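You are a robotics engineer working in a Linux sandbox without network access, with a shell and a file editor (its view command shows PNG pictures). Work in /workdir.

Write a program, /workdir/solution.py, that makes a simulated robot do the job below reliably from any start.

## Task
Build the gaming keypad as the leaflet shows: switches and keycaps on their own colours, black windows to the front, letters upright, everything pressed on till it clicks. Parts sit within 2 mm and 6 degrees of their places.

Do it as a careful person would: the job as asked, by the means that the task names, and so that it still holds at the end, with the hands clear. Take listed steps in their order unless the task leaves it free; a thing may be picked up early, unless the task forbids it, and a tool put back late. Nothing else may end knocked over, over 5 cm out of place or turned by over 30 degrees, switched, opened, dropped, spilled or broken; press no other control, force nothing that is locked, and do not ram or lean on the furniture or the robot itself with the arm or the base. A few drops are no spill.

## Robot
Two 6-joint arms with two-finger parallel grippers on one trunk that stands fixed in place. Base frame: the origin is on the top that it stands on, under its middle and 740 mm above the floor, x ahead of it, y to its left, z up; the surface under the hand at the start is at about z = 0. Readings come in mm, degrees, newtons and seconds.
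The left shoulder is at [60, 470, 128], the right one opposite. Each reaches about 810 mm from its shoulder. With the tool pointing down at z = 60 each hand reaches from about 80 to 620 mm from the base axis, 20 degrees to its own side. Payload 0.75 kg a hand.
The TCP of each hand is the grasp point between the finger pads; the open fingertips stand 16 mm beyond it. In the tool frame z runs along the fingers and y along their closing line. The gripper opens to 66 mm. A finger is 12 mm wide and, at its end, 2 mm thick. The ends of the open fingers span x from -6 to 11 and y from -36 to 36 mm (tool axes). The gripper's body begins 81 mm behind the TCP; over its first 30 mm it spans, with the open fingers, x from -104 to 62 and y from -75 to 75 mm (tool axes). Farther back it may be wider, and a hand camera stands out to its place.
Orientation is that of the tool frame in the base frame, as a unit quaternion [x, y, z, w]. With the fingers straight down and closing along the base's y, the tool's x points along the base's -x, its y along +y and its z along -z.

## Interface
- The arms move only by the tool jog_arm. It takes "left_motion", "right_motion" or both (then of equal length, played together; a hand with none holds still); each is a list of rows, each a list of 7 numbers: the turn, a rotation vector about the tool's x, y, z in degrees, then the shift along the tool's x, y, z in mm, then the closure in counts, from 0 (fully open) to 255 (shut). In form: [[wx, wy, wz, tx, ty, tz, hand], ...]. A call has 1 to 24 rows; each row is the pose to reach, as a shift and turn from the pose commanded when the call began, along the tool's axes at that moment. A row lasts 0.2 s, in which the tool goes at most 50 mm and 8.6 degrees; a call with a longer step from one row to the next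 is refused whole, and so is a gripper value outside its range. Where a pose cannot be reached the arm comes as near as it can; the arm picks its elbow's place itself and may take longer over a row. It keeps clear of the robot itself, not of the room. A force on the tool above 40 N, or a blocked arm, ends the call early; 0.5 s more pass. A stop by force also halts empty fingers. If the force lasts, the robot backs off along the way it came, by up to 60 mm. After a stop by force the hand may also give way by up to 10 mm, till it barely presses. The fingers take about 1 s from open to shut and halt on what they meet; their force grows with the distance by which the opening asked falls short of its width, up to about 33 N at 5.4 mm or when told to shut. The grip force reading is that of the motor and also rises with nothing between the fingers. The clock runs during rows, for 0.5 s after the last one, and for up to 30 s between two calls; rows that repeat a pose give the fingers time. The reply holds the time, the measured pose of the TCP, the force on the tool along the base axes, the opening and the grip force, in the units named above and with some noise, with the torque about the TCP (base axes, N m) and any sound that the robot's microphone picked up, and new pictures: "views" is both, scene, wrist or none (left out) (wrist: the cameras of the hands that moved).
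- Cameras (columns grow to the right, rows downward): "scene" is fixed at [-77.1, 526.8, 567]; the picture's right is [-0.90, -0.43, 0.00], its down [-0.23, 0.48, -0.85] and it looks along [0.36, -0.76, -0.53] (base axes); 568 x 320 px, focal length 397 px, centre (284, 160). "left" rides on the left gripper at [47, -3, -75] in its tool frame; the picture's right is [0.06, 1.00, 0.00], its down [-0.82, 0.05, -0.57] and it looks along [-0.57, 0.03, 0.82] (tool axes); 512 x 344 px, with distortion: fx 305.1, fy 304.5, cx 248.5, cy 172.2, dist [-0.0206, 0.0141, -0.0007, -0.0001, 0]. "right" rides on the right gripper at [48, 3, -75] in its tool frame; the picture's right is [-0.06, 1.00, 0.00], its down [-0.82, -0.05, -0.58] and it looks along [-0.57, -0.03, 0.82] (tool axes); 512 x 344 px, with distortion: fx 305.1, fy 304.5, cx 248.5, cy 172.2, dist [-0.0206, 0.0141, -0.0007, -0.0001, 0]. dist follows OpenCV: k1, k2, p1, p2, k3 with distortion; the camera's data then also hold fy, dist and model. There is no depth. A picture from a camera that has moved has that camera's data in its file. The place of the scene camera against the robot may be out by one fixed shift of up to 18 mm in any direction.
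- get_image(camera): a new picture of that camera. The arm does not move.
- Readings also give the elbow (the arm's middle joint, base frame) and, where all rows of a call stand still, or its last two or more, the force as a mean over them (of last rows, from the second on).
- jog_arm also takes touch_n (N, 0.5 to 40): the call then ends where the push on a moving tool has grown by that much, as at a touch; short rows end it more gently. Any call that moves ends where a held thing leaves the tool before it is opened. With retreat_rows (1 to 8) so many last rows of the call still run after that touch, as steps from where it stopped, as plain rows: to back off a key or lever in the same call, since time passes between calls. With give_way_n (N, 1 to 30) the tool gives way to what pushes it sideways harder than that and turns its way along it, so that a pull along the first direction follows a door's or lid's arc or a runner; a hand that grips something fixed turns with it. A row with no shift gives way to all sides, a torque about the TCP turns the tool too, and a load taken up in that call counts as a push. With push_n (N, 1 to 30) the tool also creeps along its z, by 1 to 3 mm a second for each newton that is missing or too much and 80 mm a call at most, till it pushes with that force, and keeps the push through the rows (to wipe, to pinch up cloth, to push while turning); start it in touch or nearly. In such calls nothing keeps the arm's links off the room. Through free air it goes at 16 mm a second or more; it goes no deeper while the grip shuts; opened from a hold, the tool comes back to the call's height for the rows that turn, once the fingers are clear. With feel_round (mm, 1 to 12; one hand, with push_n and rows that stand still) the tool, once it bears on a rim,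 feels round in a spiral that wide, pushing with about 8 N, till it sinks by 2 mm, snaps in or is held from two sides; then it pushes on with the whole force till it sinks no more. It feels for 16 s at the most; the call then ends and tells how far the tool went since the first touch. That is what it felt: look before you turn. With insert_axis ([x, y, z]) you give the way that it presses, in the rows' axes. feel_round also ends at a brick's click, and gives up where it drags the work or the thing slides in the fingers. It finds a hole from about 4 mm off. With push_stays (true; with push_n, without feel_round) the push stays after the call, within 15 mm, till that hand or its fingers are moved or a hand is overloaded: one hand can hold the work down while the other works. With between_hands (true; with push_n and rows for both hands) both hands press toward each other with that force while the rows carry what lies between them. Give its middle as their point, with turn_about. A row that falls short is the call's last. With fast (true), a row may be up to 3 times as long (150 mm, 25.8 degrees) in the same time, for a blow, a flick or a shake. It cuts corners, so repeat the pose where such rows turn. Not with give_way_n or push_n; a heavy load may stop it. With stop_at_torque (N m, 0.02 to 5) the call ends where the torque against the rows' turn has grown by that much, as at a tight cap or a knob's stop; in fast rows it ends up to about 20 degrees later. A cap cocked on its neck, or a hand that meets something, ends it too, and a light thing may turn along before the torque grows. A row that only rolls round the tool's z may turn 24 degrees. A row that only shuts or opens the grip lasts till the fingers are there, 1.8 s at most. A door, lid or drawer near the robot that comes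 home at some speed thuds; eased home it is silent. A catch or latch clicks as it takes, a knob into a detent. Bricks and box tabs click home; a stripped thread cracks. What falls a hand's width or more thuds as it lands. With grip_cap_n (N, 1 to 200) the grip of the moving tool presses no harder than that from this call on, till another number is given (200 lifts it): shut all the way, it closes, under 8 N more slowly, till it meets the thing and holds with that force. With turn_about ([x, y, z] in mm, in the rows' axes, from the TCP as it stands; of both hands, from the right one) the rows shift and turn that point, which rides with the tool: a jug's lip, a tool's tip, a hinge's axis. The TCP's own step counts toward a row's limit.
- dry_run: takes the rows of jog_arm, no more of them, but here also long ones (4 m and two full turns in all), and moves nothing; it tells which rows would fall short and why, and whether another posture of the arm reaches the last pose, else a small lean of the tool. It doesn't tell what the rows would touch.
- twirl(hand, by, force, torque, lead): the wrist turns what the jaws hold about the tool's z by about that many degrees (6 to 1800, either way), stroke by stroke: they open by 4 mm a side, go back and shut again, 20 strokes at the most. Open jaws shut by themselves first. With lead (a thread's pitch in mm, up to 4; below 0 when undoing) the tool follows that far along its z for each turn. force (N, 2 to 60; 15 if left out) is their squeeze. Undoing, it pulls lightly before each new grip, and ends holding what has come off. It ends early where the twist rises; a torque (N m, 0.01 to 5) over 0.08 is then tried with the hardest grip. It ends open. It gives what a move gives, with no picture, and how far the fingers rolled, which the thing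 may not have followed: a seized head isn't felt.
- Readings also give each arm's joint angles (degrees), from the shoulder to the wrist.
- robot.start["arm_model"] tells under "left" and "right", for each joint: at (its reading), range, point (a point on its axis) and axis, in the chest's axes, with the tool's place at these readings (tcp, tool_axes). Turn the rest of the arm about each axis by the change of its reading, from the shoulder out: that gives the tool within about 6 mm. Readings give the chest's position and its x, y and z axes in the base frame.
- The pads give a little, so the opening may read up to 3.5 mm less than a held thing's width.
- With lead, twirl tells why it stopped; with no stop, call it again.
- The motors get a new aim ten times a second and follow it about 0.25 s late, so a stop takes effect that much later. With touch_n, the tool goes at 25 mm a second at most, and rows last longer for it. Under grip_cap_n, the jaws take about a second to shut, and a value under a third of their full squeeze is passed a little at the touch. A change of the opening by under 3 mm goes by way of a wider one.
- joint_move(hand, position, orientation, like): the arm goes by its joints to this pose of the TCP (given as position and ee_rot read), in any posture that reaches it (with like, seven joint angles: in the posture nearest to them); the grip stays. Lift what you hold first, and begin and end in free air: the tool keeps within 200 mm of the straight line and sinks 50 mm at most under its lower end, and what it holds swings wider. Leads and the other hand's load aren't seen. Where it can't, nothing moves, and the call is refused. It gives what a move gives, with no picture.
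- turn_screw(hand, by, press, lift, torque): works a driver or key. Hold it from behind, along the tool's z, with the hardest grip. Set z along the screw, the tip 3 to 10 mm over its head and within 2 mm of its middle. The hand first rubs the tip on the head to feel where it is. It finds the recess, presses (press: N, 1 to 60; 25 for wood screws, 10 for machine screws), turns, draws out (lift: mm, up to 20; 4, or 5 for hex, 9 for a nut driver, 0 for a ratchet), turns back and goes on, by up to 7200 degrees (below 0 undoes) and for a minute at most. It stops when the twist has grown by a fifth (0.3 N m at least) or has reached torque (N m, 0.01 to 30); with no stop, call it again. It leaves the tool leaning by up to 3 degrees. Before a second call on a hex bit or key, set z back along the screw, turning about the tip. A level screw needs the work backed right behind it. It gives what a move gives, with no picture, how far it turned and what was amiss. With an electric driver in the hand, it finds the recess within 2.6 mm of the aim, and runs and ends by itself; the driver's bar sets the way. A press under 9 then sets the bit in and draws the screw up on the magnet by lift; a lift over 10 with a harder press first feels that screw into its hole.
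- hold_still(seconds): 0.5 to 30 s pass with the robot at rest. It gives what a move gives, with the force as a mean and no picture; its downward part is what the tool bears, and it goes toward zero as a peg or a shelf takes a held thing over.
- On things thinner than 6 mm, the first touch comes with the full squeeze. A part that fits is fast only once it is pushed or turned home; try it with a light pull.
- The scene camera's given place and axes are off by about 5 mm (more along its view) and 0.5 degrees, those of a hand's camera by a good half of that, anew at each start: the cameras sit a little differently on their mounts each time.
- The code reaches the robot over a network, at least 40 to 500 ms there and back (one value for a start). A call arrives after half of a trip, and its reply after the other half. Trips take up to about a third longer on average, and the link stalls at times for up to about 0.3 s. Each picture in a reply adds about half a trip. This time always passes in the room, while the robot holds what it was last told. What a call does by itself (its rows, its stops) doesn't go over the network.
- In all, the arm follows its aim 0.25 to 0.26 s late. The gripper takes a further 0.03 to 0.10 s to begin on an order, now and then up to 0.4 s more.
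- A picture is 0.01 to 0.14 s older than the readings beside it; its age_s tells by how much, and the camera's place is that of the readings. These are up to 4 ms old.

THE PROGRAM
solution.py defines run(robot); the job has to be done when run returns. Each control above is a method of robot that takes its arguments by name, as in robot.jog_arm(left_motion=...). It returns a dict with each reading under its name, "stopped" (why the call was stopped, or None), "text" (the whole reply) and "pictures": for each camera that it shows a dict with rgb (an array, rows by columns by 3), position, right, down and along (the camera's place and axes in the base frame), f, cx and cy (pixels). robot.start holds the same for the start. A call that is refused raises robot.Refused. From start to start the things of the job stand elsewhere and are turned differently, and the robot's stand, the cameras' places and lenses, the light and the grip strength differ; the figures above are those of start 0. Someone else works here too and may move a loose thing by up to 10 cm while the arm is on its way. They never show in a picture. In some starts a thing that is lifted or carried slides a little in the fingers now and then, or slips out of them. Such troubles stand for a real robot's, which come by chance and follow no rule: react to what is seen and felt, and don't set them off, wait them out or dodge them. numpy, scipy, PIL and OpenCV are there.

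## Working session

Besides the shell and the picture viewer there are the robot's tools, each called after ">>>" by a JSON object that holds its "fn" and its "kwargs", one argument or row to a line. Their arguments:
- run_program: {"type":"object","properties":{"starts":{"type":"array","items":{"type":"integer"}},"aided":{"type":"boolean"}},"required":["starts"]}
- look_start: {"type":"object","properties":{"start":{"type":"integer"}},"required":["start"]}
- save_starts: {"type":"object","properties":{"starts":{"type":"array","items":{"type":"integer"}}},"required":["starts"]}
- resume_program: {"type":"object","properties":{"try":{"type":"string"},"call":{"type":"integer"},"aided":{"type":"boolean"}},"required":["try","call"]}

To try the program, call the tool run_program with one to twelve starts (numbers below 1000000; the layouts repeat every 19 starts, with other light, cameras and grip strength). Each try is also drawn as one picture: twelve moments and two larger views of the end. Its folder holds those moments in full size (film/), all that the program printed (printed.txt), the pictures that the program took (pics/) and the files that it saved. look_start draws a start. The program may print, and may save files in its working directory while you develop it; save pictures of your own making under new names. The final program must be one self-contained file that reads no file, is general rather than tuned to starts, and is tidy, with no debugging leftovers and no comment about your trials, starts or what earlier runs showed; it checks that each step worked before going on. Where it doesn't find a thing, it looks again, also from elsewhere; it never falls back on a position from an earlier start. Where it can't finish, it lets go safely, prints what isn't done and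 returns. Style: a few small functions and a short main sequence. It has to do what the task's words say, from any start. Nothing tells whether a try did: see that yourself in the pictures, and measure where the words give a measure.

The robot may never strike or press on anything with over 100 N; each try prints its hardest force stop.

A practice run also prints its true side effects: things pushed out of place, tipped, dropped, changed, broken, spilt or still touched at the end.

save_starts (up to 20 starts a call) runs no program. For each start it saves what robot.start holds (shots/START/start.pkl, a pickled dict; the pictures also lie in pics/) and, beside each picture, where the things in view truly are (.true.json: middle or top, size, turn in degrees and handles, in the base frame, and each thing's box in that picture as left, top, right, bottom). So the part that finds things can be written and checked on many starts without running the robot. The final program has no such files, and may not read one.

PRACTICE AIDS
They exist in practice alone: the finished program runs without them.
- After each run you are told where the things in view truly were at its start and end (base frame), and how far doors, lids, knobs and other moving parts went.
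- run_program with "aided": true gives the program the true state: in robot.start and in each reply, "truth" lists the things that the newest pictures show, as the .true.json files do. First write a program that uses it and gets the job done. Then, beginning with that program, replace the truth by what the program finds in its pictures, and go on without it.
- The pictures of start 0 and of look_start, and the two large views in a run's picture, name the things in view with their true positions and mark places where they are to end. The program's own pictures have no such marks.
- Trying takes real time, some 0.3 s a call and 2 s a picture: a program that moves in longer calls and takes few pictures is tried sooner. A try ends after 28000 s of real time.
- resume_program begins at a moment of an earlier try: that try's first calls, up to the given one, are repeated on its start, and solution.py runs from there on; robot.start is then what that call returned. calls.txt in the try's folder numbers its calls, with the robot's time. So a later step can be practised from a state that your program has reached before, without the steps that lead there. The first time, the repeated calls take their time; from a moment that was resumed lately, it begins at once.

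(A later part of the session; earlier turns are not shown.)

>>> {"fn": "run_program", "kwargs": {
  "starts": [153,155,156,158,161,165,166,167,169,170]
}}

```text
start 153: the program ran to its end; ended at 1134 s after 546 calls; force stops 0; side effects: none; picture: runs/023_start153/film.png
truly, at the start (base frame, mm): keypad case middle [107.0, 77.0, 17.0], turned -104.0 degrees; red key switch middle [225.0, 300.0, 14.0], turned -90.0 degrees; yellow key switch middle [286.0, 282.0, 14.0], turned -78.0 degrees; green key switch middle [225.0, 210.0, 14.0], turned -90.0 degrees; blue key switch middle [272.0, 232.0, 14.0], turned -90.0 degrees; white key switch middle [225.0, 255.0, 14.0], turned -90.0 degrees; red keycap middle [272.0, -32.0, 11.0], turned -90.0 degrees; yellow keycap middle [225.0, -10.0, 11.0], turned -90.0 degrees; green keycap middle [272.0, -77.0, 11.0], turned -90.0 degrees; blue keycap middle [225.0, -100.0, 11.0], turned -90.0 degrees; white keycap middle [225.0, -55.0, 11.0], turned -90.0 degrees; keypad top frame middle [324.0, 100.0, 17.0], turned -90.0 degrees; volume knob middle [270.0, -178.0, 8.0], turned 50.0 degrees; keypad leaflet middle [517.0, 79.0, 133.0], turned -90.0 degrees; small beige work board middle [280.0, 100.0, 7.0], turned -90.0 degrees; red t-shirt middle [463.0, 462.0, 44.0]
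truly, at the end (base frame, mm): keypad case middle [129.0, -13.0, 17.0], turned -90.0 degrees; yellow key switch middle [129.0, 18.0, 19.0], turned -91.0 degrees; red keycap middle [129.0, 37.0, 28.0], turned -88.0 degrees; yellow keycap middle [129.0, 18.0, 28.0], turned -91.0 degrees; green keycap middle [129.0, -1.0, 28.0], turned -90.0 degrees; blue keycap middle [129.0, -20.0, 28.0], turned -91.0 degrees; white keycap middle [129.0, -39.0, 28.0], turned -91.0 degrees; keypad top frame middle [93.0, 7.0, 15.0], turned -96.0 degrees; volume knob middle [270.0, -178.0, 8.0], turned 50.0 degrees; small beige work board middle [280.0, 100.0, 7.0], turned -90.0 degrees; blue plug middle [229.0, -406.0, 6.0], turned 90.0 degrees; blue plug middle [229.0, -446.0, 6.0], turned 90.0 degrees; yellow plug middle [229.0, -482.0, 6.0], turned 90.0 degrees; blue power lead middle [371.0, -426.0, 3.0]; yellow plug middle [229.0, -522.0, 6.0], turned 90.0 degrees; yellow power lead middle [408.0, -502.0, 3.0]
732 white cap: FORCED DROP
882 frame: FORCED DROP
964 frame: no hand can reach the frame
994 frame: the left arm cannot get there
995 frame: no hand can reach the frame
1009 frame: no hand can reach the frame
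1020 frame: no hand can reach the frame
1031 frame: no hand can reach the frame
1078 frame: no hand can reach the frame
1089 frame: no hand can reach the frame
1100 frame: no hand can reach the frame
1111 frame: no hand can reach the frame
1122 frame: no hand can reach the frame
1133 frame: no hand can reach the frame
STATE['prints'] == MAX_SETBACKS: raise KeyboardInterrupt('too many setbacks')
                                        ^^^^^^^^^^^^^^^^^^^^^^^^^^^^^^^^^^^^^^^^^^^^
KeyboardInterrupt: too many setbacks

t 1133 cpu 206 shots 148 calls 400

start 155: the program ran to its end; ended at 1709 s after 514 calls; force stops 0; side effects: none; picture: runs/023_start155/film.png
truly, at the start (base frame, mm): keypad case middle [244.0, 55.0, 23.0], turned -89.0 degrees; red key switch middle [222.0, 255.0, 14.0], turned -89.0 degrees; yellow key switch middle [269.0, 233.0, 14.0], turned -89.0 degrees; green key switch middle [224.0, 165.0, 14.0], turned -89.0 degrees; blue key switch middle [270.0, 188.0, 14.0], turned -89.0 degrees; white key switch middle [208.0, 214.0, 14.0], turned -9.0 degrees; red keycap middle [277.0, -76.0, 11.0], turned -89.0 degrees; yellow keycap middle [228.0, -42.0, 11.0], turned 96.0 degrees; green keycap middle [278.0, -121.0, 11.0], turned -89.0 degrees; blue keycap middle [231.0, -145.0, 11.0], turned -89.0 degrees; white keycap middle [213.0, -105.0, 11.0], turned -148.0 degrees; keypad top frame middle [325.0, 57.0, 17.0], turned -89.0 degrees; volume knob middle [280.0, 150.0, 14.0], turned 176.0 degrees; small beige work board middle [281.0, 56.0, 7.0], turned -89.0 degrees; keypad leaflet middle [528.0, 73.0, 133.0], turned -96.0 degrees; red t-shirt middle [463.0, 412.0, 44.0]
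truly, at the end (base frame, mm): keypad case middle [117.0, 6.0, 17.0], turned -89.0 degrees; red key switch middle [116.0, 56.0, 19.0], turned -89.0 degrees; yellow key switch middle [116.0, 37.0, 19.0], turned -90.0 degrees; green key switch middle [117.0, 18.0, 19.0], turned -89.0 degrees; blue key switch middle [117.0, -1.0, 19.0], turned -89.0 degrees; white key switch middle [118.0, -21.0, 19.0], turned -90.0 degrees; red keycap middle [116.0, 56.0, 28.0], turned -88.0 degrees; yellow keycap middle [193.0, 35.0, 9.0], turned -2.0 degrees; green keycap middle [278.0, -121.0, 11.0], turned -89.0 degrees; blue keycap middle [231.0, -145.0, 11.0], turned -89.0 degrees; white keycap middle [213.0, -105.0, 11.0], turned -148.0 degrees; keypad top frame middle [326.0, 57.0, 17.0], turned -89.0 degrees; volume knob middle [280.0, 150.0, 14.0], turned 176.0 degrees; blue plug middle [229.0, -456.0, 6.0], turned 90.0 degrees; blue plug middle [229.0, -496.0, 6.0], turned 90.0 degrees; blue power lead middle [371.0, -476.0, 3.0]
451 red cap: FORCED DROP
679 yellow cap: FORCED DROP
704 yellow cap: the yellow cap is not where it was seen
749 yellow cap: the yellow cap is not where it was seen
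780 yellow cap: the yellow cap is not where it was seen
851 yellow cap: the yellow cap is not where it was seen
918 yellow cap: the yellow cap is not where it was seen
945 yellow cap: the yellow cap is not where it was seen
1015 yellow cap: the yellow cap is not where it was seen
1041 yellow cap: the yellow cap is not where it was seen
1142 yellow cap: the yellow cap is not where it was seen
1539 yellow cap: the yellow cap is not to be seen
^^^^^^^^^^^
  File "solution.py", line 1535, in _read
    if NOW[0] > MAX_T: raise KeyboardInterrupt('too long')
                       ^^^^^^^^^^^^^^^^^^^^^^^^^^^^^^^^^^^
KeyboardInterrupt: too long

t 1709 cpu 648 shots 143 calls 372

start 156: the program ran to its end; ended at 1702 s after 580 calls; force stops 0; side effects: none; picture: runs/023_start156/film.png
truly, at the start (base frame, mm): keypad case middle [101.0, 108.0, 17.0], turned 26.0 degrees; red key switch middle [227.0, 197.0, 14.0], turned -92.0 degrees; yellow key switch middle [273.0, 173.0, 14.0], turned -92.0 degrees; green key switch middle [235.0, 121.0, 14.0], turned 18.0 degrees; blue key switch middle [272.0, 128.0, 14.0], turned -92.0 degrees; white key switch middle [226.0, 152.0, 14.0], turned -92.0 degrees; red keycap middle [264.0, -136.0, 11.0], turned -92.0 degrees; yellow keycap middle [218.0, -113.0, 11.0], turned -92.0 degrees; green keycap middle [263.0, -181.0, 11.0], turned -92.0 degrees; blue keycap middle [215.0, -203.0, 11.0], turned -92.0 degrees; white keycap middle [216.0, -158.0, 11.0], turned -92.0 degrees; keypad top frame middle [320.0, -6.0, 17.0], turned -92.0 degrees; volume knob middle [238.0, -4.0, 14.0], turned 170.0 degrees; keypad leaflet middle [488.0, 40.0, 133.0], turned -93.0 degrees; red t-shirt middle [463.0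, 363.0, 44.0]; small beige work board middle [276.0, -4.0, 7.0], turned -92.0 degrees
truly, at the end (base frame, mm): keypad case middle [120.0, -4.0, 17.0], turned -92.0 degrees; red key switch middle [122.0, 46.0, 19.0], turned -94.0 degrees; yellow key switch middle [122.0, 27.0, 19.0], turned -93.0 degrees; green key switch middle [121.0, 8.0, 19.0], turned -92.0 degrees; blue key switch middle [120.0, -11.0, 19.0], turned -94.0 degrees; white key switch middle [119.0, -30.0, 19.0], turned -93.0 degrees; red keycap middle [154.0, -18.0, 9.0], turned -90.0 degrees; yellow keycap middle [218.0, -113.0, 11.0], turned -92.0 degrees; green keycap middle [263.0, -181.0, 11.0], turned -92.0 degrees; blue keycap middle [215.0, -203.0, 11.0], turned -92.0 degrees; white keycap middle [216.0, -158.0, 11.0], turned -92.0 degrees; keypad top frame middle [320.0, -6.0, 17.0], turned -92.0 degrees; volume knob middle [238.0, -4.0, 14.0], turned 170.0 degrees; blue plug middle [229.0, -506.0, 6.0], turned 90.0 degrees; red t-shirt middle [463.0, 363.0, 44.0]; blue plug middle [229.0, -546.0, 6.0], turned 90.0 degrees
396 red cap: FORCED DROP
426 red cap: the fingers closed to 9.1 mm and do not hold the red cap
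445 red cap: the red cap is not where it was seen
484 red cap: the red cap is not where it was seen
533 red cap: the red cap is not where it was seen
890 red cap: the red cap is not to be seen
1228 red cap: the red cap is not to be seen
1560 red cap: the red cap is not to be seen
^^^^^^^^^^^
  File "solution.py", line 1535, in _read
    if NOW[0] > MAX_T: raise KeyboardInterrupt('too long')
                       ^^^^^^^^^^^^^^^^^^^^^^^^^^^^^^^^^^^
KeyboardInterrupt: too long

t 1702 cpu 604 shots 183 calls 398

start 158: the program ran to its end; ended at 1469 s after 566 calls; force stops 0; side effects: none; picture: runs/023_start158/film.png
truly, at the start (base frame, mm): keypad case middle [142.0, -139.0, 17.0], turned -83.0 degrees; red key switch middle [225.0, 309.0, 14.0], turned -89.0 degrees; yellow key switch middle [272.0, 287.0, 14.0], turned -89.0 degrees; green key switch middle [227.0, 219.0, 14.0], turned -89.0 degrees; blue key switch middle [273.0, 242.0, 14.0], turned -89.0 degrees; white key switch middle [226.0, 264.0, 14.0], turned -89.0 degrees; red keycap middle [295.0, -5.0, 11.0], turned 94.0 degrees; yellow keycap middle [231.0, -1.0, 11.0], turned -89.0 degrees; green keycap middle [279.0, -67.0, 11.0], turned -89.0 degrees; blue keycap middle [245.0, -98.0, 11.0], turned 15.0 degrees; white keycap middle [232.0, -46.0, 11.0], turned -89.0 degrees; keypad top frame middle [328.0, 111.0, 17.0], turned -89.0 degrees; volume knob middle [126.0, 146.0, 8.0], turned 140.0 degrees; small beige work board middle [284.0, 110.0, 7.0], turned -89.0 degrees; keypad leaflet middle [532.0, 127.0, 133.0], turned -81.0 degrees; blue power lead middle [371.0, -426.0, 3.0]
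truly, at the end (base frame, mm): keypad case middle [113.0, 17.0, 17.0], turned -89.0 degrees; red key switch middle [113.0, 67.0, 19.0], turned -89.0 degrees; green key switch middle [113.0, 29.0, 19.0], turned -90.0 degrees; blue key switch middle [114.0, 10.0, 19.0], turned -90.0 degrees; white key switch middle [114.0, -9.0, 19.0], turned -89.0 degrees; red keycap middle [113.0, 67.0, 28.0], turned -88.0 degrees; yellow keycap middle [113.0, 48.0, 28.0], turned -88.0 degrees; green keycap middle [113.0, 29.0, 28.0], turned -89.0 degrees; blue keycap middle [114.0, 10.0, 28.0], turned -90.0 degrees; white keycap middle [184.0, -133.0, 5.0], turned -163.0 degrees; keypad top frame middle [328.0, 111.0, 17.0], turned -89.0 degrees; volume knob middle [126.0, 146.0, 8.0], turned 140.0 degrees; small beige work board middle [284.0, 110.0, 7.0], turned -89.0 degrees; red t-shirt middle [463.0, 462.0, 44.0]; yellow plug middle [229.0, -482.0, 6.0], turned 90.0 degrees; blue power lead middle [371.0, -426.0, 3.0]
715 white cap: FORCED DROP
828 white cap: the white cap looks different each time
884 white cap: the white cap looks different each time
943 white cap: the white cap looks different each time
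993 white cap: the white cap looks different each time
1040 white cap: the white cap looks different each time
1089 white cap: the white cap looks different each time
1142 white cap: the white cap looks different each time
1231 white cap: the white cap looks different each time
1286 white cap: the white cap looks different each time
1375 white cap: the white cap looks different each time
1415 white cap: the white cap looks different each time
1469 white cap: the white cap looks different each time
STATE['prints'] == MAX_SETBACKS: raise KeyboardInterrupt('too many setbacks')
                                        ^^^^^^^^^^^^^^^^^^^^^^^^^^^^^^^^^^^^^^^^^^^^
KeyboardInterrupt: too many setbacks

t 1469 cpu 386 shots 138 calls 430

start 161: the program ran to its end; ended at 1701 s after 551 calls; force stops 0; side effects: none; picture: runs/023_start161/film.png
truly, at the start (base frame, mm): keypad case middle [88.0, 208.0, 17.0], turned -59.0 degrees; red key switch middle [223.0, 304.0, 14.0], turned -94.0 degrees; yellow key switch middle [268.0, 292.0, 14.0], turned 75.0 degrees; green key switch middle [217.0, 214.0, 14.0], turned -94.0 degrees; blue key switch middle [273.0, 214.0, 14.0], turned -130.0 degrees; white key switch middle [220.0, 259.0, 14.0], turned -94.0 degrees; red keycap middle [248.0, -31.0, 11.0], turned -94.0 degrees; yellow keycap middle [203.0, -6.0, 11.0], turned -94.0 degrees; green keycap middle [245.0, -76.0, 11.0], turned -94.0 degrees; blue keycap middle [197.0, -95.0, 11.0], turned -94.0 degrees; white keycap middle [200.0, -50.0, 11.0], turned -94.0 degrees; keypad top frame middle [309.0, 98.0, 17.0], turned -94.0 degrees; volume knob middle [191.0, -181.0, 8.0], turned -80.0 degrees; keypad leaflet middle [502.0, 23.0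, 133.0], turned -84.0 degrees; red t-shirt middle [463.0, 462.0, 44.0]; small beige work board middle [265.0, 101.0, 7.0], turned -94.0 degrees
truly, at the end (base frame, mm): keypad case middle [119.0, 5.0, 17.0], turned -94.0 degrees; green key switch middle [120.0, 17.0, 19.0], turned -94.0 degrees; blue key switch middle [119.0, -2.0, 19.0], turned -95.0 degrees; white key switch middle [117.0, -21.0, 19.0], turned -95.0 degrees; red keycap middle [123.0, 55.0, 28.0], turned -91.0 degrees; yellow keycap middle [121.0, 36.0, 28.0], turned -94.0 degrees; blue keycap middle [197.0, -96.0, 11.0], turned -94.0 degrees; white keycap middle [200.0, -51.0, 11.0], turned -94.0 degrees; keypad top frame middle [309.0, 98.0, 17.0], turned -94.0 degrees; volume knob middle [191.0, -181.0, 8.0], turned -80.0 degrees; blue plug middle [229.0, -406.0, 6.0], turned 90.0 degrees; blue plug middle [229.0, -446.0, 6.0], turned 90.0 degrees; blue power lead middle [371.0, -426.0, 3.0]; small beige work board middle [265.0, 100.0, 7.0], turned -94.0 degrees; red t-shirt middle [463.0, 462.0, 44.0]; yellow power lead middle [408.0, -502.0, 3.0]
667 green cap: FORCED DROP
1036 green cap: the green cap is not to be seen
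1402 green cap: the green cap is not to be seen
^^^^^^^^^^^
  File "solution.py", line 1535, in _read
    if NOW[0] > MAX_T: raise KeyboardInterrupt('too long')
                       ^^^^^^^^^^^^^^^^^^^^^^^^^^^^^^^^^^^
KeyboardInterrupt: too long

t 1701 cpu 307 shots 160 calls 392

start 165: the program ran to its end; ended at 1707 s after 392 calls; force stops 0; side effects: none; picture: runs/023_start165/film.png
truly, at the start (base frame, mm): keypad case middle [74.0, 116.0, 17.0], turned 101.0 degrees; yellow key switch middle [230.0, 318.0, 14.0], turned -90.0 degrees; green key switch middle [183.0, 251.0, 14.0], turned -90.0 degrees; blue key switch middle [230.0, 273.0, 14.0], turned -90.0 degrees; white key switch middle [183.0, 296.0, 14.0], turned -90.0 degrees; red keycap middle [244.0, 13.0, 11.0], turned 24.0 degrees; yellow keycap middle [183.0, 31.0, 11.0], turned -90.0 degrees; green keycap middle [230.0, -36.0, 11.0], turned -90.0 degrees; blue keycap middle [183.0, -59.0, 11.0], turned -90.0 degrees; white keycap middle [183.0, -14.0, 11.0], turned -90.0 degrees; keypad top frame middle [282.0, 141.0, 17.0], turned -90.0 degrees; volume knob middle [250.0, -78.0, 14.0], turned -100.0 degrees; yellow power lead middle [358.0, -452.0, 3.0]; blue power lead middle [321.0, -376.0, 3.0]; red t-shirt middle [413.0, 512.0, 44.0]; keypad leaflet middle [482.0, 186.0, 133.0], turned -96.0 degrees
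truly, at the end (base frame, mm): keypad case middle [119.0, 11.0, 17.0], turned -90.0 degrees; red key switch middle [119.0, 61.0, 19.0], turned -90.0 degrees; yellow key switch middle [119.0, 40.0, 22.0], turned -25.0 degrees; green key switch middle [183.0, 251.0, 14.0], turned -90.0 degrees; blue key switch middle [230.0, 273.0, 14.0], turned -90.0 degrees; white key switch middle [183.0, 296.0, 14.0], turned -90.0 degrees; red keycap middle [244.0, 13.0, 11.0], turned 24.0 degrees; yellow keycap middle [183.0, 31.0, 11.0], turned -90.0 degrees; green keycap middle [230.0, -36.0, 11.0], turned -90.0 degrees; blue keycap middle [183.0, -59.0, 11.0], turned -90.0 degrees; white keycap middle [183.0, -14.0, 11.0], turned -90.0 degrees; keypad top frame middle [282.0, 141.0, 17.0], turned -90.0 degrees; volume knob middle [250.0, -78.0, 14.0], turned -100.0 degrees; blue power lead middle [321.0, -376.0, 3.0]; yellow power lead middle [358.0, -452.0, 3.0]; small beige work board middle [238.0, 141.0, 7.0], turned -90.0 degrees
151 red switch: FORCED DROP
318 yellow switch: FORCED DROP
380 yellow switch: the yellow switch is not where it was seen
456 yellow switch: the yellow switch is not where it was seen
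574 yellow switch: the yellow switch is not where it was seen
1100 yellow switch: the yellow switch is not to be seen
1586 yellow switch: the yellow switch is not to be seen
^^^^^^^^^^^
  File "solution.py", line 1535, in _read
    if NOW[0] > MAX_T: raise KeyboardInterrupt('too long')
                       ^^^^^^^^^^^^^^^^^^^^^^^^^^^^^^^^^^^
KeyboardInterrupt: too long

t 1707 cpu 906 shots 126 calls 267

start 166: the program ran to its end; ended at 773 s after 391 calls; force stops 0; side effects: none; picture: runs/023_start166/film.png
truly, at the start (base frame, mm): keypad case middle [136.0, 19.0, 21.0], turned 94.0 degrees; red key switch middle [175.0, 200.0, 14.0], turned -90.0 degrees; yellow key switch middle [222.0, 177.0, 14.0], turned -90.0 degrees; green key switch middle [175.0, 110.0, 14.0], turned -90.0 degrees; blue key switch middle [222.0, 132.0, 14.0], turned -90.0 degrees; white key switch middle [175.0, 155.0, 14.0], turned -90.0 degrees; red keycap middle [222.0, -132.0, 11.0], turned -90.0 degrees; yellow keycap middle [175.0, -110.0, 11.0], turned -90.0 degrees; green keycap middle [222.0, -177.0, 11.0], turned -90.0 degrees; blue keycap middle [175.0, -200.0, 11.0], turned -90.0 degrees; white keycap middle [175.0, -155.0, 11.0], turned -90.0 degrees; keypad top frame middle [274.0, 0.0, 17.0], turned -90.0 degrees; volume knob middle [210.0, 22.0, 14.0], turned 119.0 degrees; keypad leaflet middle [435.0, 6.0, 133.0], turned -89.0 degrees; small beige work board middle [230.0, 0.0, 7.0], turned -90.0 degrees; red t-shirt middle [413.0, 362.0, 44.0]
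truly, at the end (base frame, mm): keypad case middle [117.0, -9.0, 17.0], turned -91.0 degrees; red key switch middle [170.0, 208.0, 14.0], turned -90.0 degrees; yellow key switch middle [223.0, 175.0, 14.0], turned -90.0 degrees; green key switch middle [176.0, 108.0, 14.0], turned -90.0 degrees; blue key switch middle [223.0, 130.0, 14.0], turned -90.0 degrees; white key switch middle [176.0, 153.0, 14.0], turned -90.0 degrees; red keycap middle [223.0, -134.0, 11.0], turned -90.0 degrees; yellow keycap middle [176.0, -112.0, 11.0], turned -90.0 degrees; green keycap middle [223.0, -179.0, 11.0], turned -90.0 degrees; blue keycap middle [176.0, -202.0, 11.0], turned -90.0 degrees; white keycap middle [176.0, -157.0, 11.0], turned -90.0 degrees; keypad top frame middle [275.0, -2.0, 17.0], turned -90.0 degrees; volume knob middle [211.0, 20.0, 14.0], turned 119.0 degrees; red t-shirt middle [413.0, 362.0, 44.0]; blue plug middle [179.0, -506.0, 6.0], turned 90.0 degrees; blue plug middle [179.0, -546.0, 6.0], turned 90.0 degrees
109 red switch: the left arm cannot get there
396 red switch: it has slipped out of the fingers
396 clearing the hand: stopped in row 1 (left hand): the held thing left the tool; the commanded pose is now the measured one
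773 not done: red switch, yellow switch, green switch, blue switch, white switch, red cap, yellow cap, green cap, blue cap, white cap, frame, knob
t 773 cpu 217 shots 71 calls 322

start 167: the program ran to its end; ended at 36 s after 20 calls; force stops 0; side effects: none; picture: runs/023_start167/film.png
truly, at the start (base frame, mm): keypad case middle [169.0, 33.0, 22.0], turned -133.0 degrees; red key switch middle [175.0, 250.0, 14.0], turned -90.0 degrees; yellow key switch middle [222.0, 227.0, 14.0], turned -90.0 degrees; green key switch middle [175.0, 160.0, 14.0], turned -90.0 degrees; blue key switch middle [241.0, 179.0, 14.0], turned 74.0 degrees; white key switch middle [175.0, 205.0, 14.0], turned -90.0 degrees; red keycap middle [241.0, -70.0, 11.0], turned -62.0 degrees; yellow keycap middle [175.0, -60.0, 11.0], turned -90.0 degrees; green keycap middle [222.0, -127.0, 11.0], turned -90.0 degrees; blue keycap middle [175.0, -150.0, 11.0], turned -90.0 degrees; white keycap middle [175.0, -105.0, 11.0], turned -90.0 degrees; keypad top frame middle [274.0, 50.0, 17.0], turned -90.0 degrees; volume knob middle [138.0, -201.0, 8.0], turned -39.0 degrees; keypad leaflet middle [470.0, 44.0, 133.0], turned -84.0 degrees; small beige work board middle [230.0, 50.0, 7.0], turned -90.0 degrees; red t-shirt middle [413.0, 413.0, 44.0]
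truly, at the end (base frame, mm): keypad case middle [169.0, 33.0, 22.0], turned -133.0 degrees; red key switch middle [175.0, 250.0, 14.0], turned -90.0 degrees; yellow key switch middle [222.0, 227.0, 14.0], turned -90.0 degrees; green key switch middle [175.0, 160.0, 14.0], turned -90.0 degrees; blue key switch middle [241.0, 179.0, 14.0], turned 74.0 degrees; white key switch middle [175.0, 205.0, 14.0], turned -90.0 degrees; red keycap middle [241.0, -70.0, 11.0], turned -62.0 degrees; yellow keycap middle [175.0, -60.0, 11.0], turned -90.0 degrees; green keycap middle [222.0, -127.0, 11.0], turned -90.0 degrees; blue keycap middle [175.0, -150.0, 11.0], turned -90.0 degrees; white keycap middle [175.0, -105.0, 11.0], turned -90.0 degrees; keypad top frame middle [274.0, 50.0, 17.0], turned -90.0 degrees; volume knob middle [138.0, -201.0, 8.0], turned -39.0 degrees; small beige work board middle [230.0, 50.0, 7.0], turned -90.0 degrees; keypad leaflet middle [470.0, 44.0, 133.0], turned -84.0 degrees; red t-shirt middle [413.0, 413.0, 44.0]
oard, 6)[:, :2] // 4 + [0, 110]).astype(int).T)] = True
    ~~~~^^^^^^^^^^^^^^^^^^^^^^^^^^^^^^^^^^^^^^^^^^^^^^^^^^^^^^^^^^^^^^^^^^^^^^^
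IndexError: index 110 is out of bounds for axis 0 with size 110

t 36 cpu 2 shots 8 calls 14

start 169: the program ran to its end; ended at 35 s after 20 calls; force stops 0; side effects: none; picture: runs/023_start169/film.png
truly, at the start (base frame, mm): keypad case middle [96.0, 235.0, 17.0], turned -160.0 degrees; red key switch middle [184.0, 144.0, 14.0], turned -95.0 degrees; yellow key switch middle [229.0, 118.0, 14.0], turned -95.0 degrees; green key switch middle [177.0, 55.0, 14.0], turned -95.0 degrees; blue key switch middle [226.0, 73.0, 14.0], turned -95.0 degrees; white key switch middle [192.0, 104.0, 14.0], turned -126.0 degrees; red keycap middle [205.0, -190.0, 11.0], turned -95.0 degrees; yellow keycap middle [160.0, -165.0, 11.0], turned -95.0 degrees; green keycap middle [201.0, -235.0, 11.0], turned -95.0 degrees; blue keycap middle [153.0, -255.0, 11.0], turned -95.0 degrees; white keycap middle [156.0, -210.0, 11.0], turned -95.0 degrees; keypad top frame middle [267.0, -63.0, 17.0], turned -95.0 degrees; volume knob middle [171.0, -131.0, 14.0], turned -141.0 degrees; keypad leaflet middle [479.0, -103.0, 133.0], turned -89.0 degrees; red t-shirt middle [413.0, 313.0, 44.0]; small beige work board middle [223.0, -59.0, 7.0], turned -95.0 degrees
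truly, at the end (base frame, mm): keypad case middle [96.0, 235.0, 17.0], turned -160.0 degrees; red key switch middle [184.0, 144.0, 14.0], turned -95.0 degrees; yellow key switch middle [229.0, 118.0, 14.0], turned -95.0 degrees; green key switch middle [177.0, 55.0, 14.0], turned -95.0 degrees; blue key switch middle [226.0, 73.0, 14.0], turned -95.0 degrees; white key switch middle [192.0, 104.0, 14.0], turned -126.0 degrees; red keycap middle [205.0, -190.0, 11.0], turned -95.0 degrees; yellow keycap middle [160.0, -165.0, 11.0], turned -95.0 degrees; green keycap middle [201.0, -235.0, 11.0], turned -95.0 degrees; blue keycap middle [153.0, -255.0, 11.0], turned -95.0 degrees; white keycap middle [156.0, -210.0, 11.0], turned -95.0 degrees; keypad top frame middle [267.0, -63.0, 17.0], turned -95.0 degrees; volume knob middle [171.0, -131.0, 14.0], turned -141.0 degrees; small beige work board middle [223.0, -59.0, 7.0], turned -95.0 degrees; keypad leaflet middle [479.0, -103.0, 133.0], turned -89.0 degrees; red t-shirt middle [413.0, 313.0, 44.0]
oard, 6)[:, :2] // 4 + [0, 110]).astype(int).T)] = True
    ~~~~^^^^^^^^^^^^^^^^^^^^^^^^^^^^^^^^^^^^^^^^^^^^^^^^^^^^^^^^^^^^^^^^^^^^^^^
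IndexError: index 112 is out of bounds for axis 0 with size 110

t 35 cpu 2 shots 8 calls 14

start 170: the program ran to its end; ended at 1704 s after 514 calls; force stops 0; side effects: none; picture: runs/023_start170/film.png
truly, at the start (base frame, mm): keypad case middle [111.0, -28.0, 17.0], turned -100.0 degrees; red key switch middle [223.0, 309.0, 14.0], turned -91.0 degrees; yellow key switch middle [270.0, 285.0, 14.0], turned -91.0 degrees; green key switch middle [222.0, 219.0, 14.0], turned -91.0 degrees; blue key switch middle [269.0, 240.0, 14.0], turned -91.0 degrees; white key switch middle [223.0, 264.0, 14.0], turned -91.0 degrees; red keycap middle [266.0, -24.0, 11.0], turned -91.0 degrees; yellow keycap middle [219.0, -1.0, 11.0], turned -91.0 degrees; green keycap middle [265.0, -69.0, 11.0], turned -91.0 degrees; blue keycap middle [218.0, -91.0, 11.0], turned -91.0 degrees; white keycap middle [218.0, -46.0, 11.0], turned -91.0 degrees; keypad top frame middle [320.0, 108.0, 17.0], turned -91.0 degrees; volume knob middle [127.0, -186.0, 8.0], turned -159.0 degrees; keypad leaflet middle [523.0, 132.0, 133.0], turned -91.0 degrees; small beige work board middle [276.0, 108.0, 7.0], turned -91.0 degrees; blue power lead middle [371.0, -426.0, 3.0]
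truly, at the end (base frame, mm): keypad case middle [122.0, 5.0, 17.0], turned -90.0 degrees; red key switch middle [122.0, 55.0, 19.0], turned -90.0 degrees; yellow key switch middle [122.0, 36.0, 19.0], turned -90.0 degrees; green key switch middle [122.0, 17.0, 19.0], turned -91.0 degrees; blue key switch middle [122.0, -2.0, 19.0], turned -92.0 degrees; white key switch middle [204.0, -11.0, 14.0], turned -87.0 degrees; red keycap middle [266.0, -24.0, 11.0], turned -91.0 degrees; yellow keycap middle [221.0, -1.0, 11.0], turned -84.0 degrees; green keycap middle [265.0, -69.0, 11.0], turned -91.0 degrees; blue keycap middle [218.0, -91.0, 11.0], turned -91.0 degrees; white keycap middle [219.0, -46.0, 11.0], turned -91.0 degrees; keypad top frame middle [320.0, 107.0, 17.0], turned -91.0 degrees; volume knob middle [127.0, -186.0, 8.0], turned -159.0 degrees; small beige work board middle [276.0, 108.0, 7.0], turned -91.0 degrees; red t-shirt middle [463.0, 462.0, 44.0]; blue plug middle [229.0, -406.0, 6.0], turned 90.0 degrees
147 red switch: stopped in row 12 (left hand): the held thing left the tool; the commanded pose is now the measured one
348 yellow switch: FORCED DROP
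505 green switch: FORCED DROP
749 blue switch: stopped in row 5 (left hand): the held thing left the tool; the commanded pose is now the measured one
970 white switch: stopped in row 17 (left hand): the held thing left the tool; the commanded pose is now the measured one
1490 white switch: the white switch is not to be seen
^^^^^^^^^^^
  File "solution.py", line 1535, in _read
    if NOW[0] > MAX_T: raise KeyboardInterrupt('too long')
                       ^^^^^^^^^^^^^^^^^^^^^^^^^^^^^^^^^^^
KeyboardInterrupt: too long

t 1704 cpu 669 shots 138 calls 377
```

```bash
cd /workdir; ls; ls src dev bak; wc -l src/*.py; cat dev/b.sh
```

```text
__pycache__
bak
dev
my
pics
runs
shots
solution.py
src
src_old
start0
bak:
a
b

dev:
an1.py
an2.py
an3.py
an4.py
arm1.py
b.sh
base0.py
build.sh
cover.py
crop.py
ed.py
fitparts.py
fp.py
hyp.sh
kin.py
lay.py
lib.py
mk.py
mk2.py
mont.py
obs.sh
p1.py
presses.py
prof.py
rect.py
reobs.py
shapes_dev.py
show.py
t1.py
t10.py
t11.py
t12.py
t13.py
t14.py
t15.py
t16.py
t17.py
t18.py
t19.py
t2.py
t20.py
t21.py
t22.py
t23.py
t3.py
t4.py
t5.py
t6.py
t7.py
t8.py
t9.py
tools.py
vis.py

src:
dbg.py
drop.py
s0_head.py
s1_geom.py
s2_shapes.py
s3_view.py
s4_arm.py
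s5_find.py
s6_plan.py
s7_act.py
x5.py
x6.py
  116 src/dbg.py
    1 src/drop.py
   17 src/s0_head.py
   69 src/s1_geom.py
  181 src/s2_shapes.py
  252 src/s3_view.py
  256 src/s4_arm.py
  280 src/s5_find.py
  189 src/s6_plan.py
  270 src/s7_act.py
   20 src/x5.py
   25 src/x6.py
 1676 total
#!/bin/bash
/workdir/dev/build.sh s0_head.py s1_geom.py s2_shapes.py s3_view.py s4_arm.py s5_find.py s6_plan.py s7_act.py "$@"
```

```bash
cd /workdir; cat src/s0*.py src/s1*.py
```

```text
"""Builds the gaming keypad: switches, keycaps, top frame and volume knob, in the leaflet's order.

Poses are 4 x 4 matrices in the base frame (mm, degrees). A part's own axes have x along the
row of keys (red to knob), y to the back and z up.
"""
from contextlib import suppress
from functools import cached_property
from itertools import islice, product
from typing import NamedTuple

import cv2
import numpy as np
from scipy.optimize import least_squares
from scipy.spatial import cKDTree
from scipy.spatial.transform import Rotation


# ---------------------------------------------------------------- poses

def turn(vector):
    return cv2.Rodrigues(np.radians(np.asarray(vector, float)))[0]


def turn_of(R):
    return np.degrees(cv2.Rodrigues(R)[0].ravel())


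def pose(place=(0, 0, 0), R=np.eye(3)):
    T = np.eye(4)
    T[:3, :3], T[:3, 3] = R, place
    return T


def level(x, y, z, yaw=0):
    return pose([x, y, z], turn([0, 0, yaw]))


def inv(T):
    return pose(-T[:3, :3].T @ T[:3, 3], T[:3, :3].T)


def carry(T, points):
    return np.asarray(points, float) @ T[:3, :3].T + T[:3, 3]


def moved(T, step):
    """T shifted by step[:3] and turned about its own origin by step[3:], both in base axes."""
    return pose(T[:3, 3] + step[:3], turn(step[3:]) @ T[:3, :3])


def offset(A, B):
    """The step that takes B to A."""
    return np.concatenate([A[:3, 3] - B[:3, 3], turn_of(A[:3, :3] @ B[:3, :3].T)])


def raised(T, height):
    return pose([0, 0, height]) @ T


def yaw_of(T):
    return np.degrees(np.arctan2(T[1, 0] - T[0, 1], T[0, 0] + T[1, 1]))


def tilt_of(T):
    return np.degrees(np.arccos(np.clip(T[2, 2], -1, 1)))


def levelled(T):
    return level(*T[:3, 3], yaw_of(T))


def apart(A, B):
    return np.linalg.norm(A[:2, 3] - B[:2, 3])


def wrapped(angle):
    return (angle + 180) % 360 - 180


def ramp(x, low, high):
    return np.clip((x - low) / (high - low), 0, 1)


DOWN = pose(R=np.diag([-1.0, 1.0, -1.0]))
```

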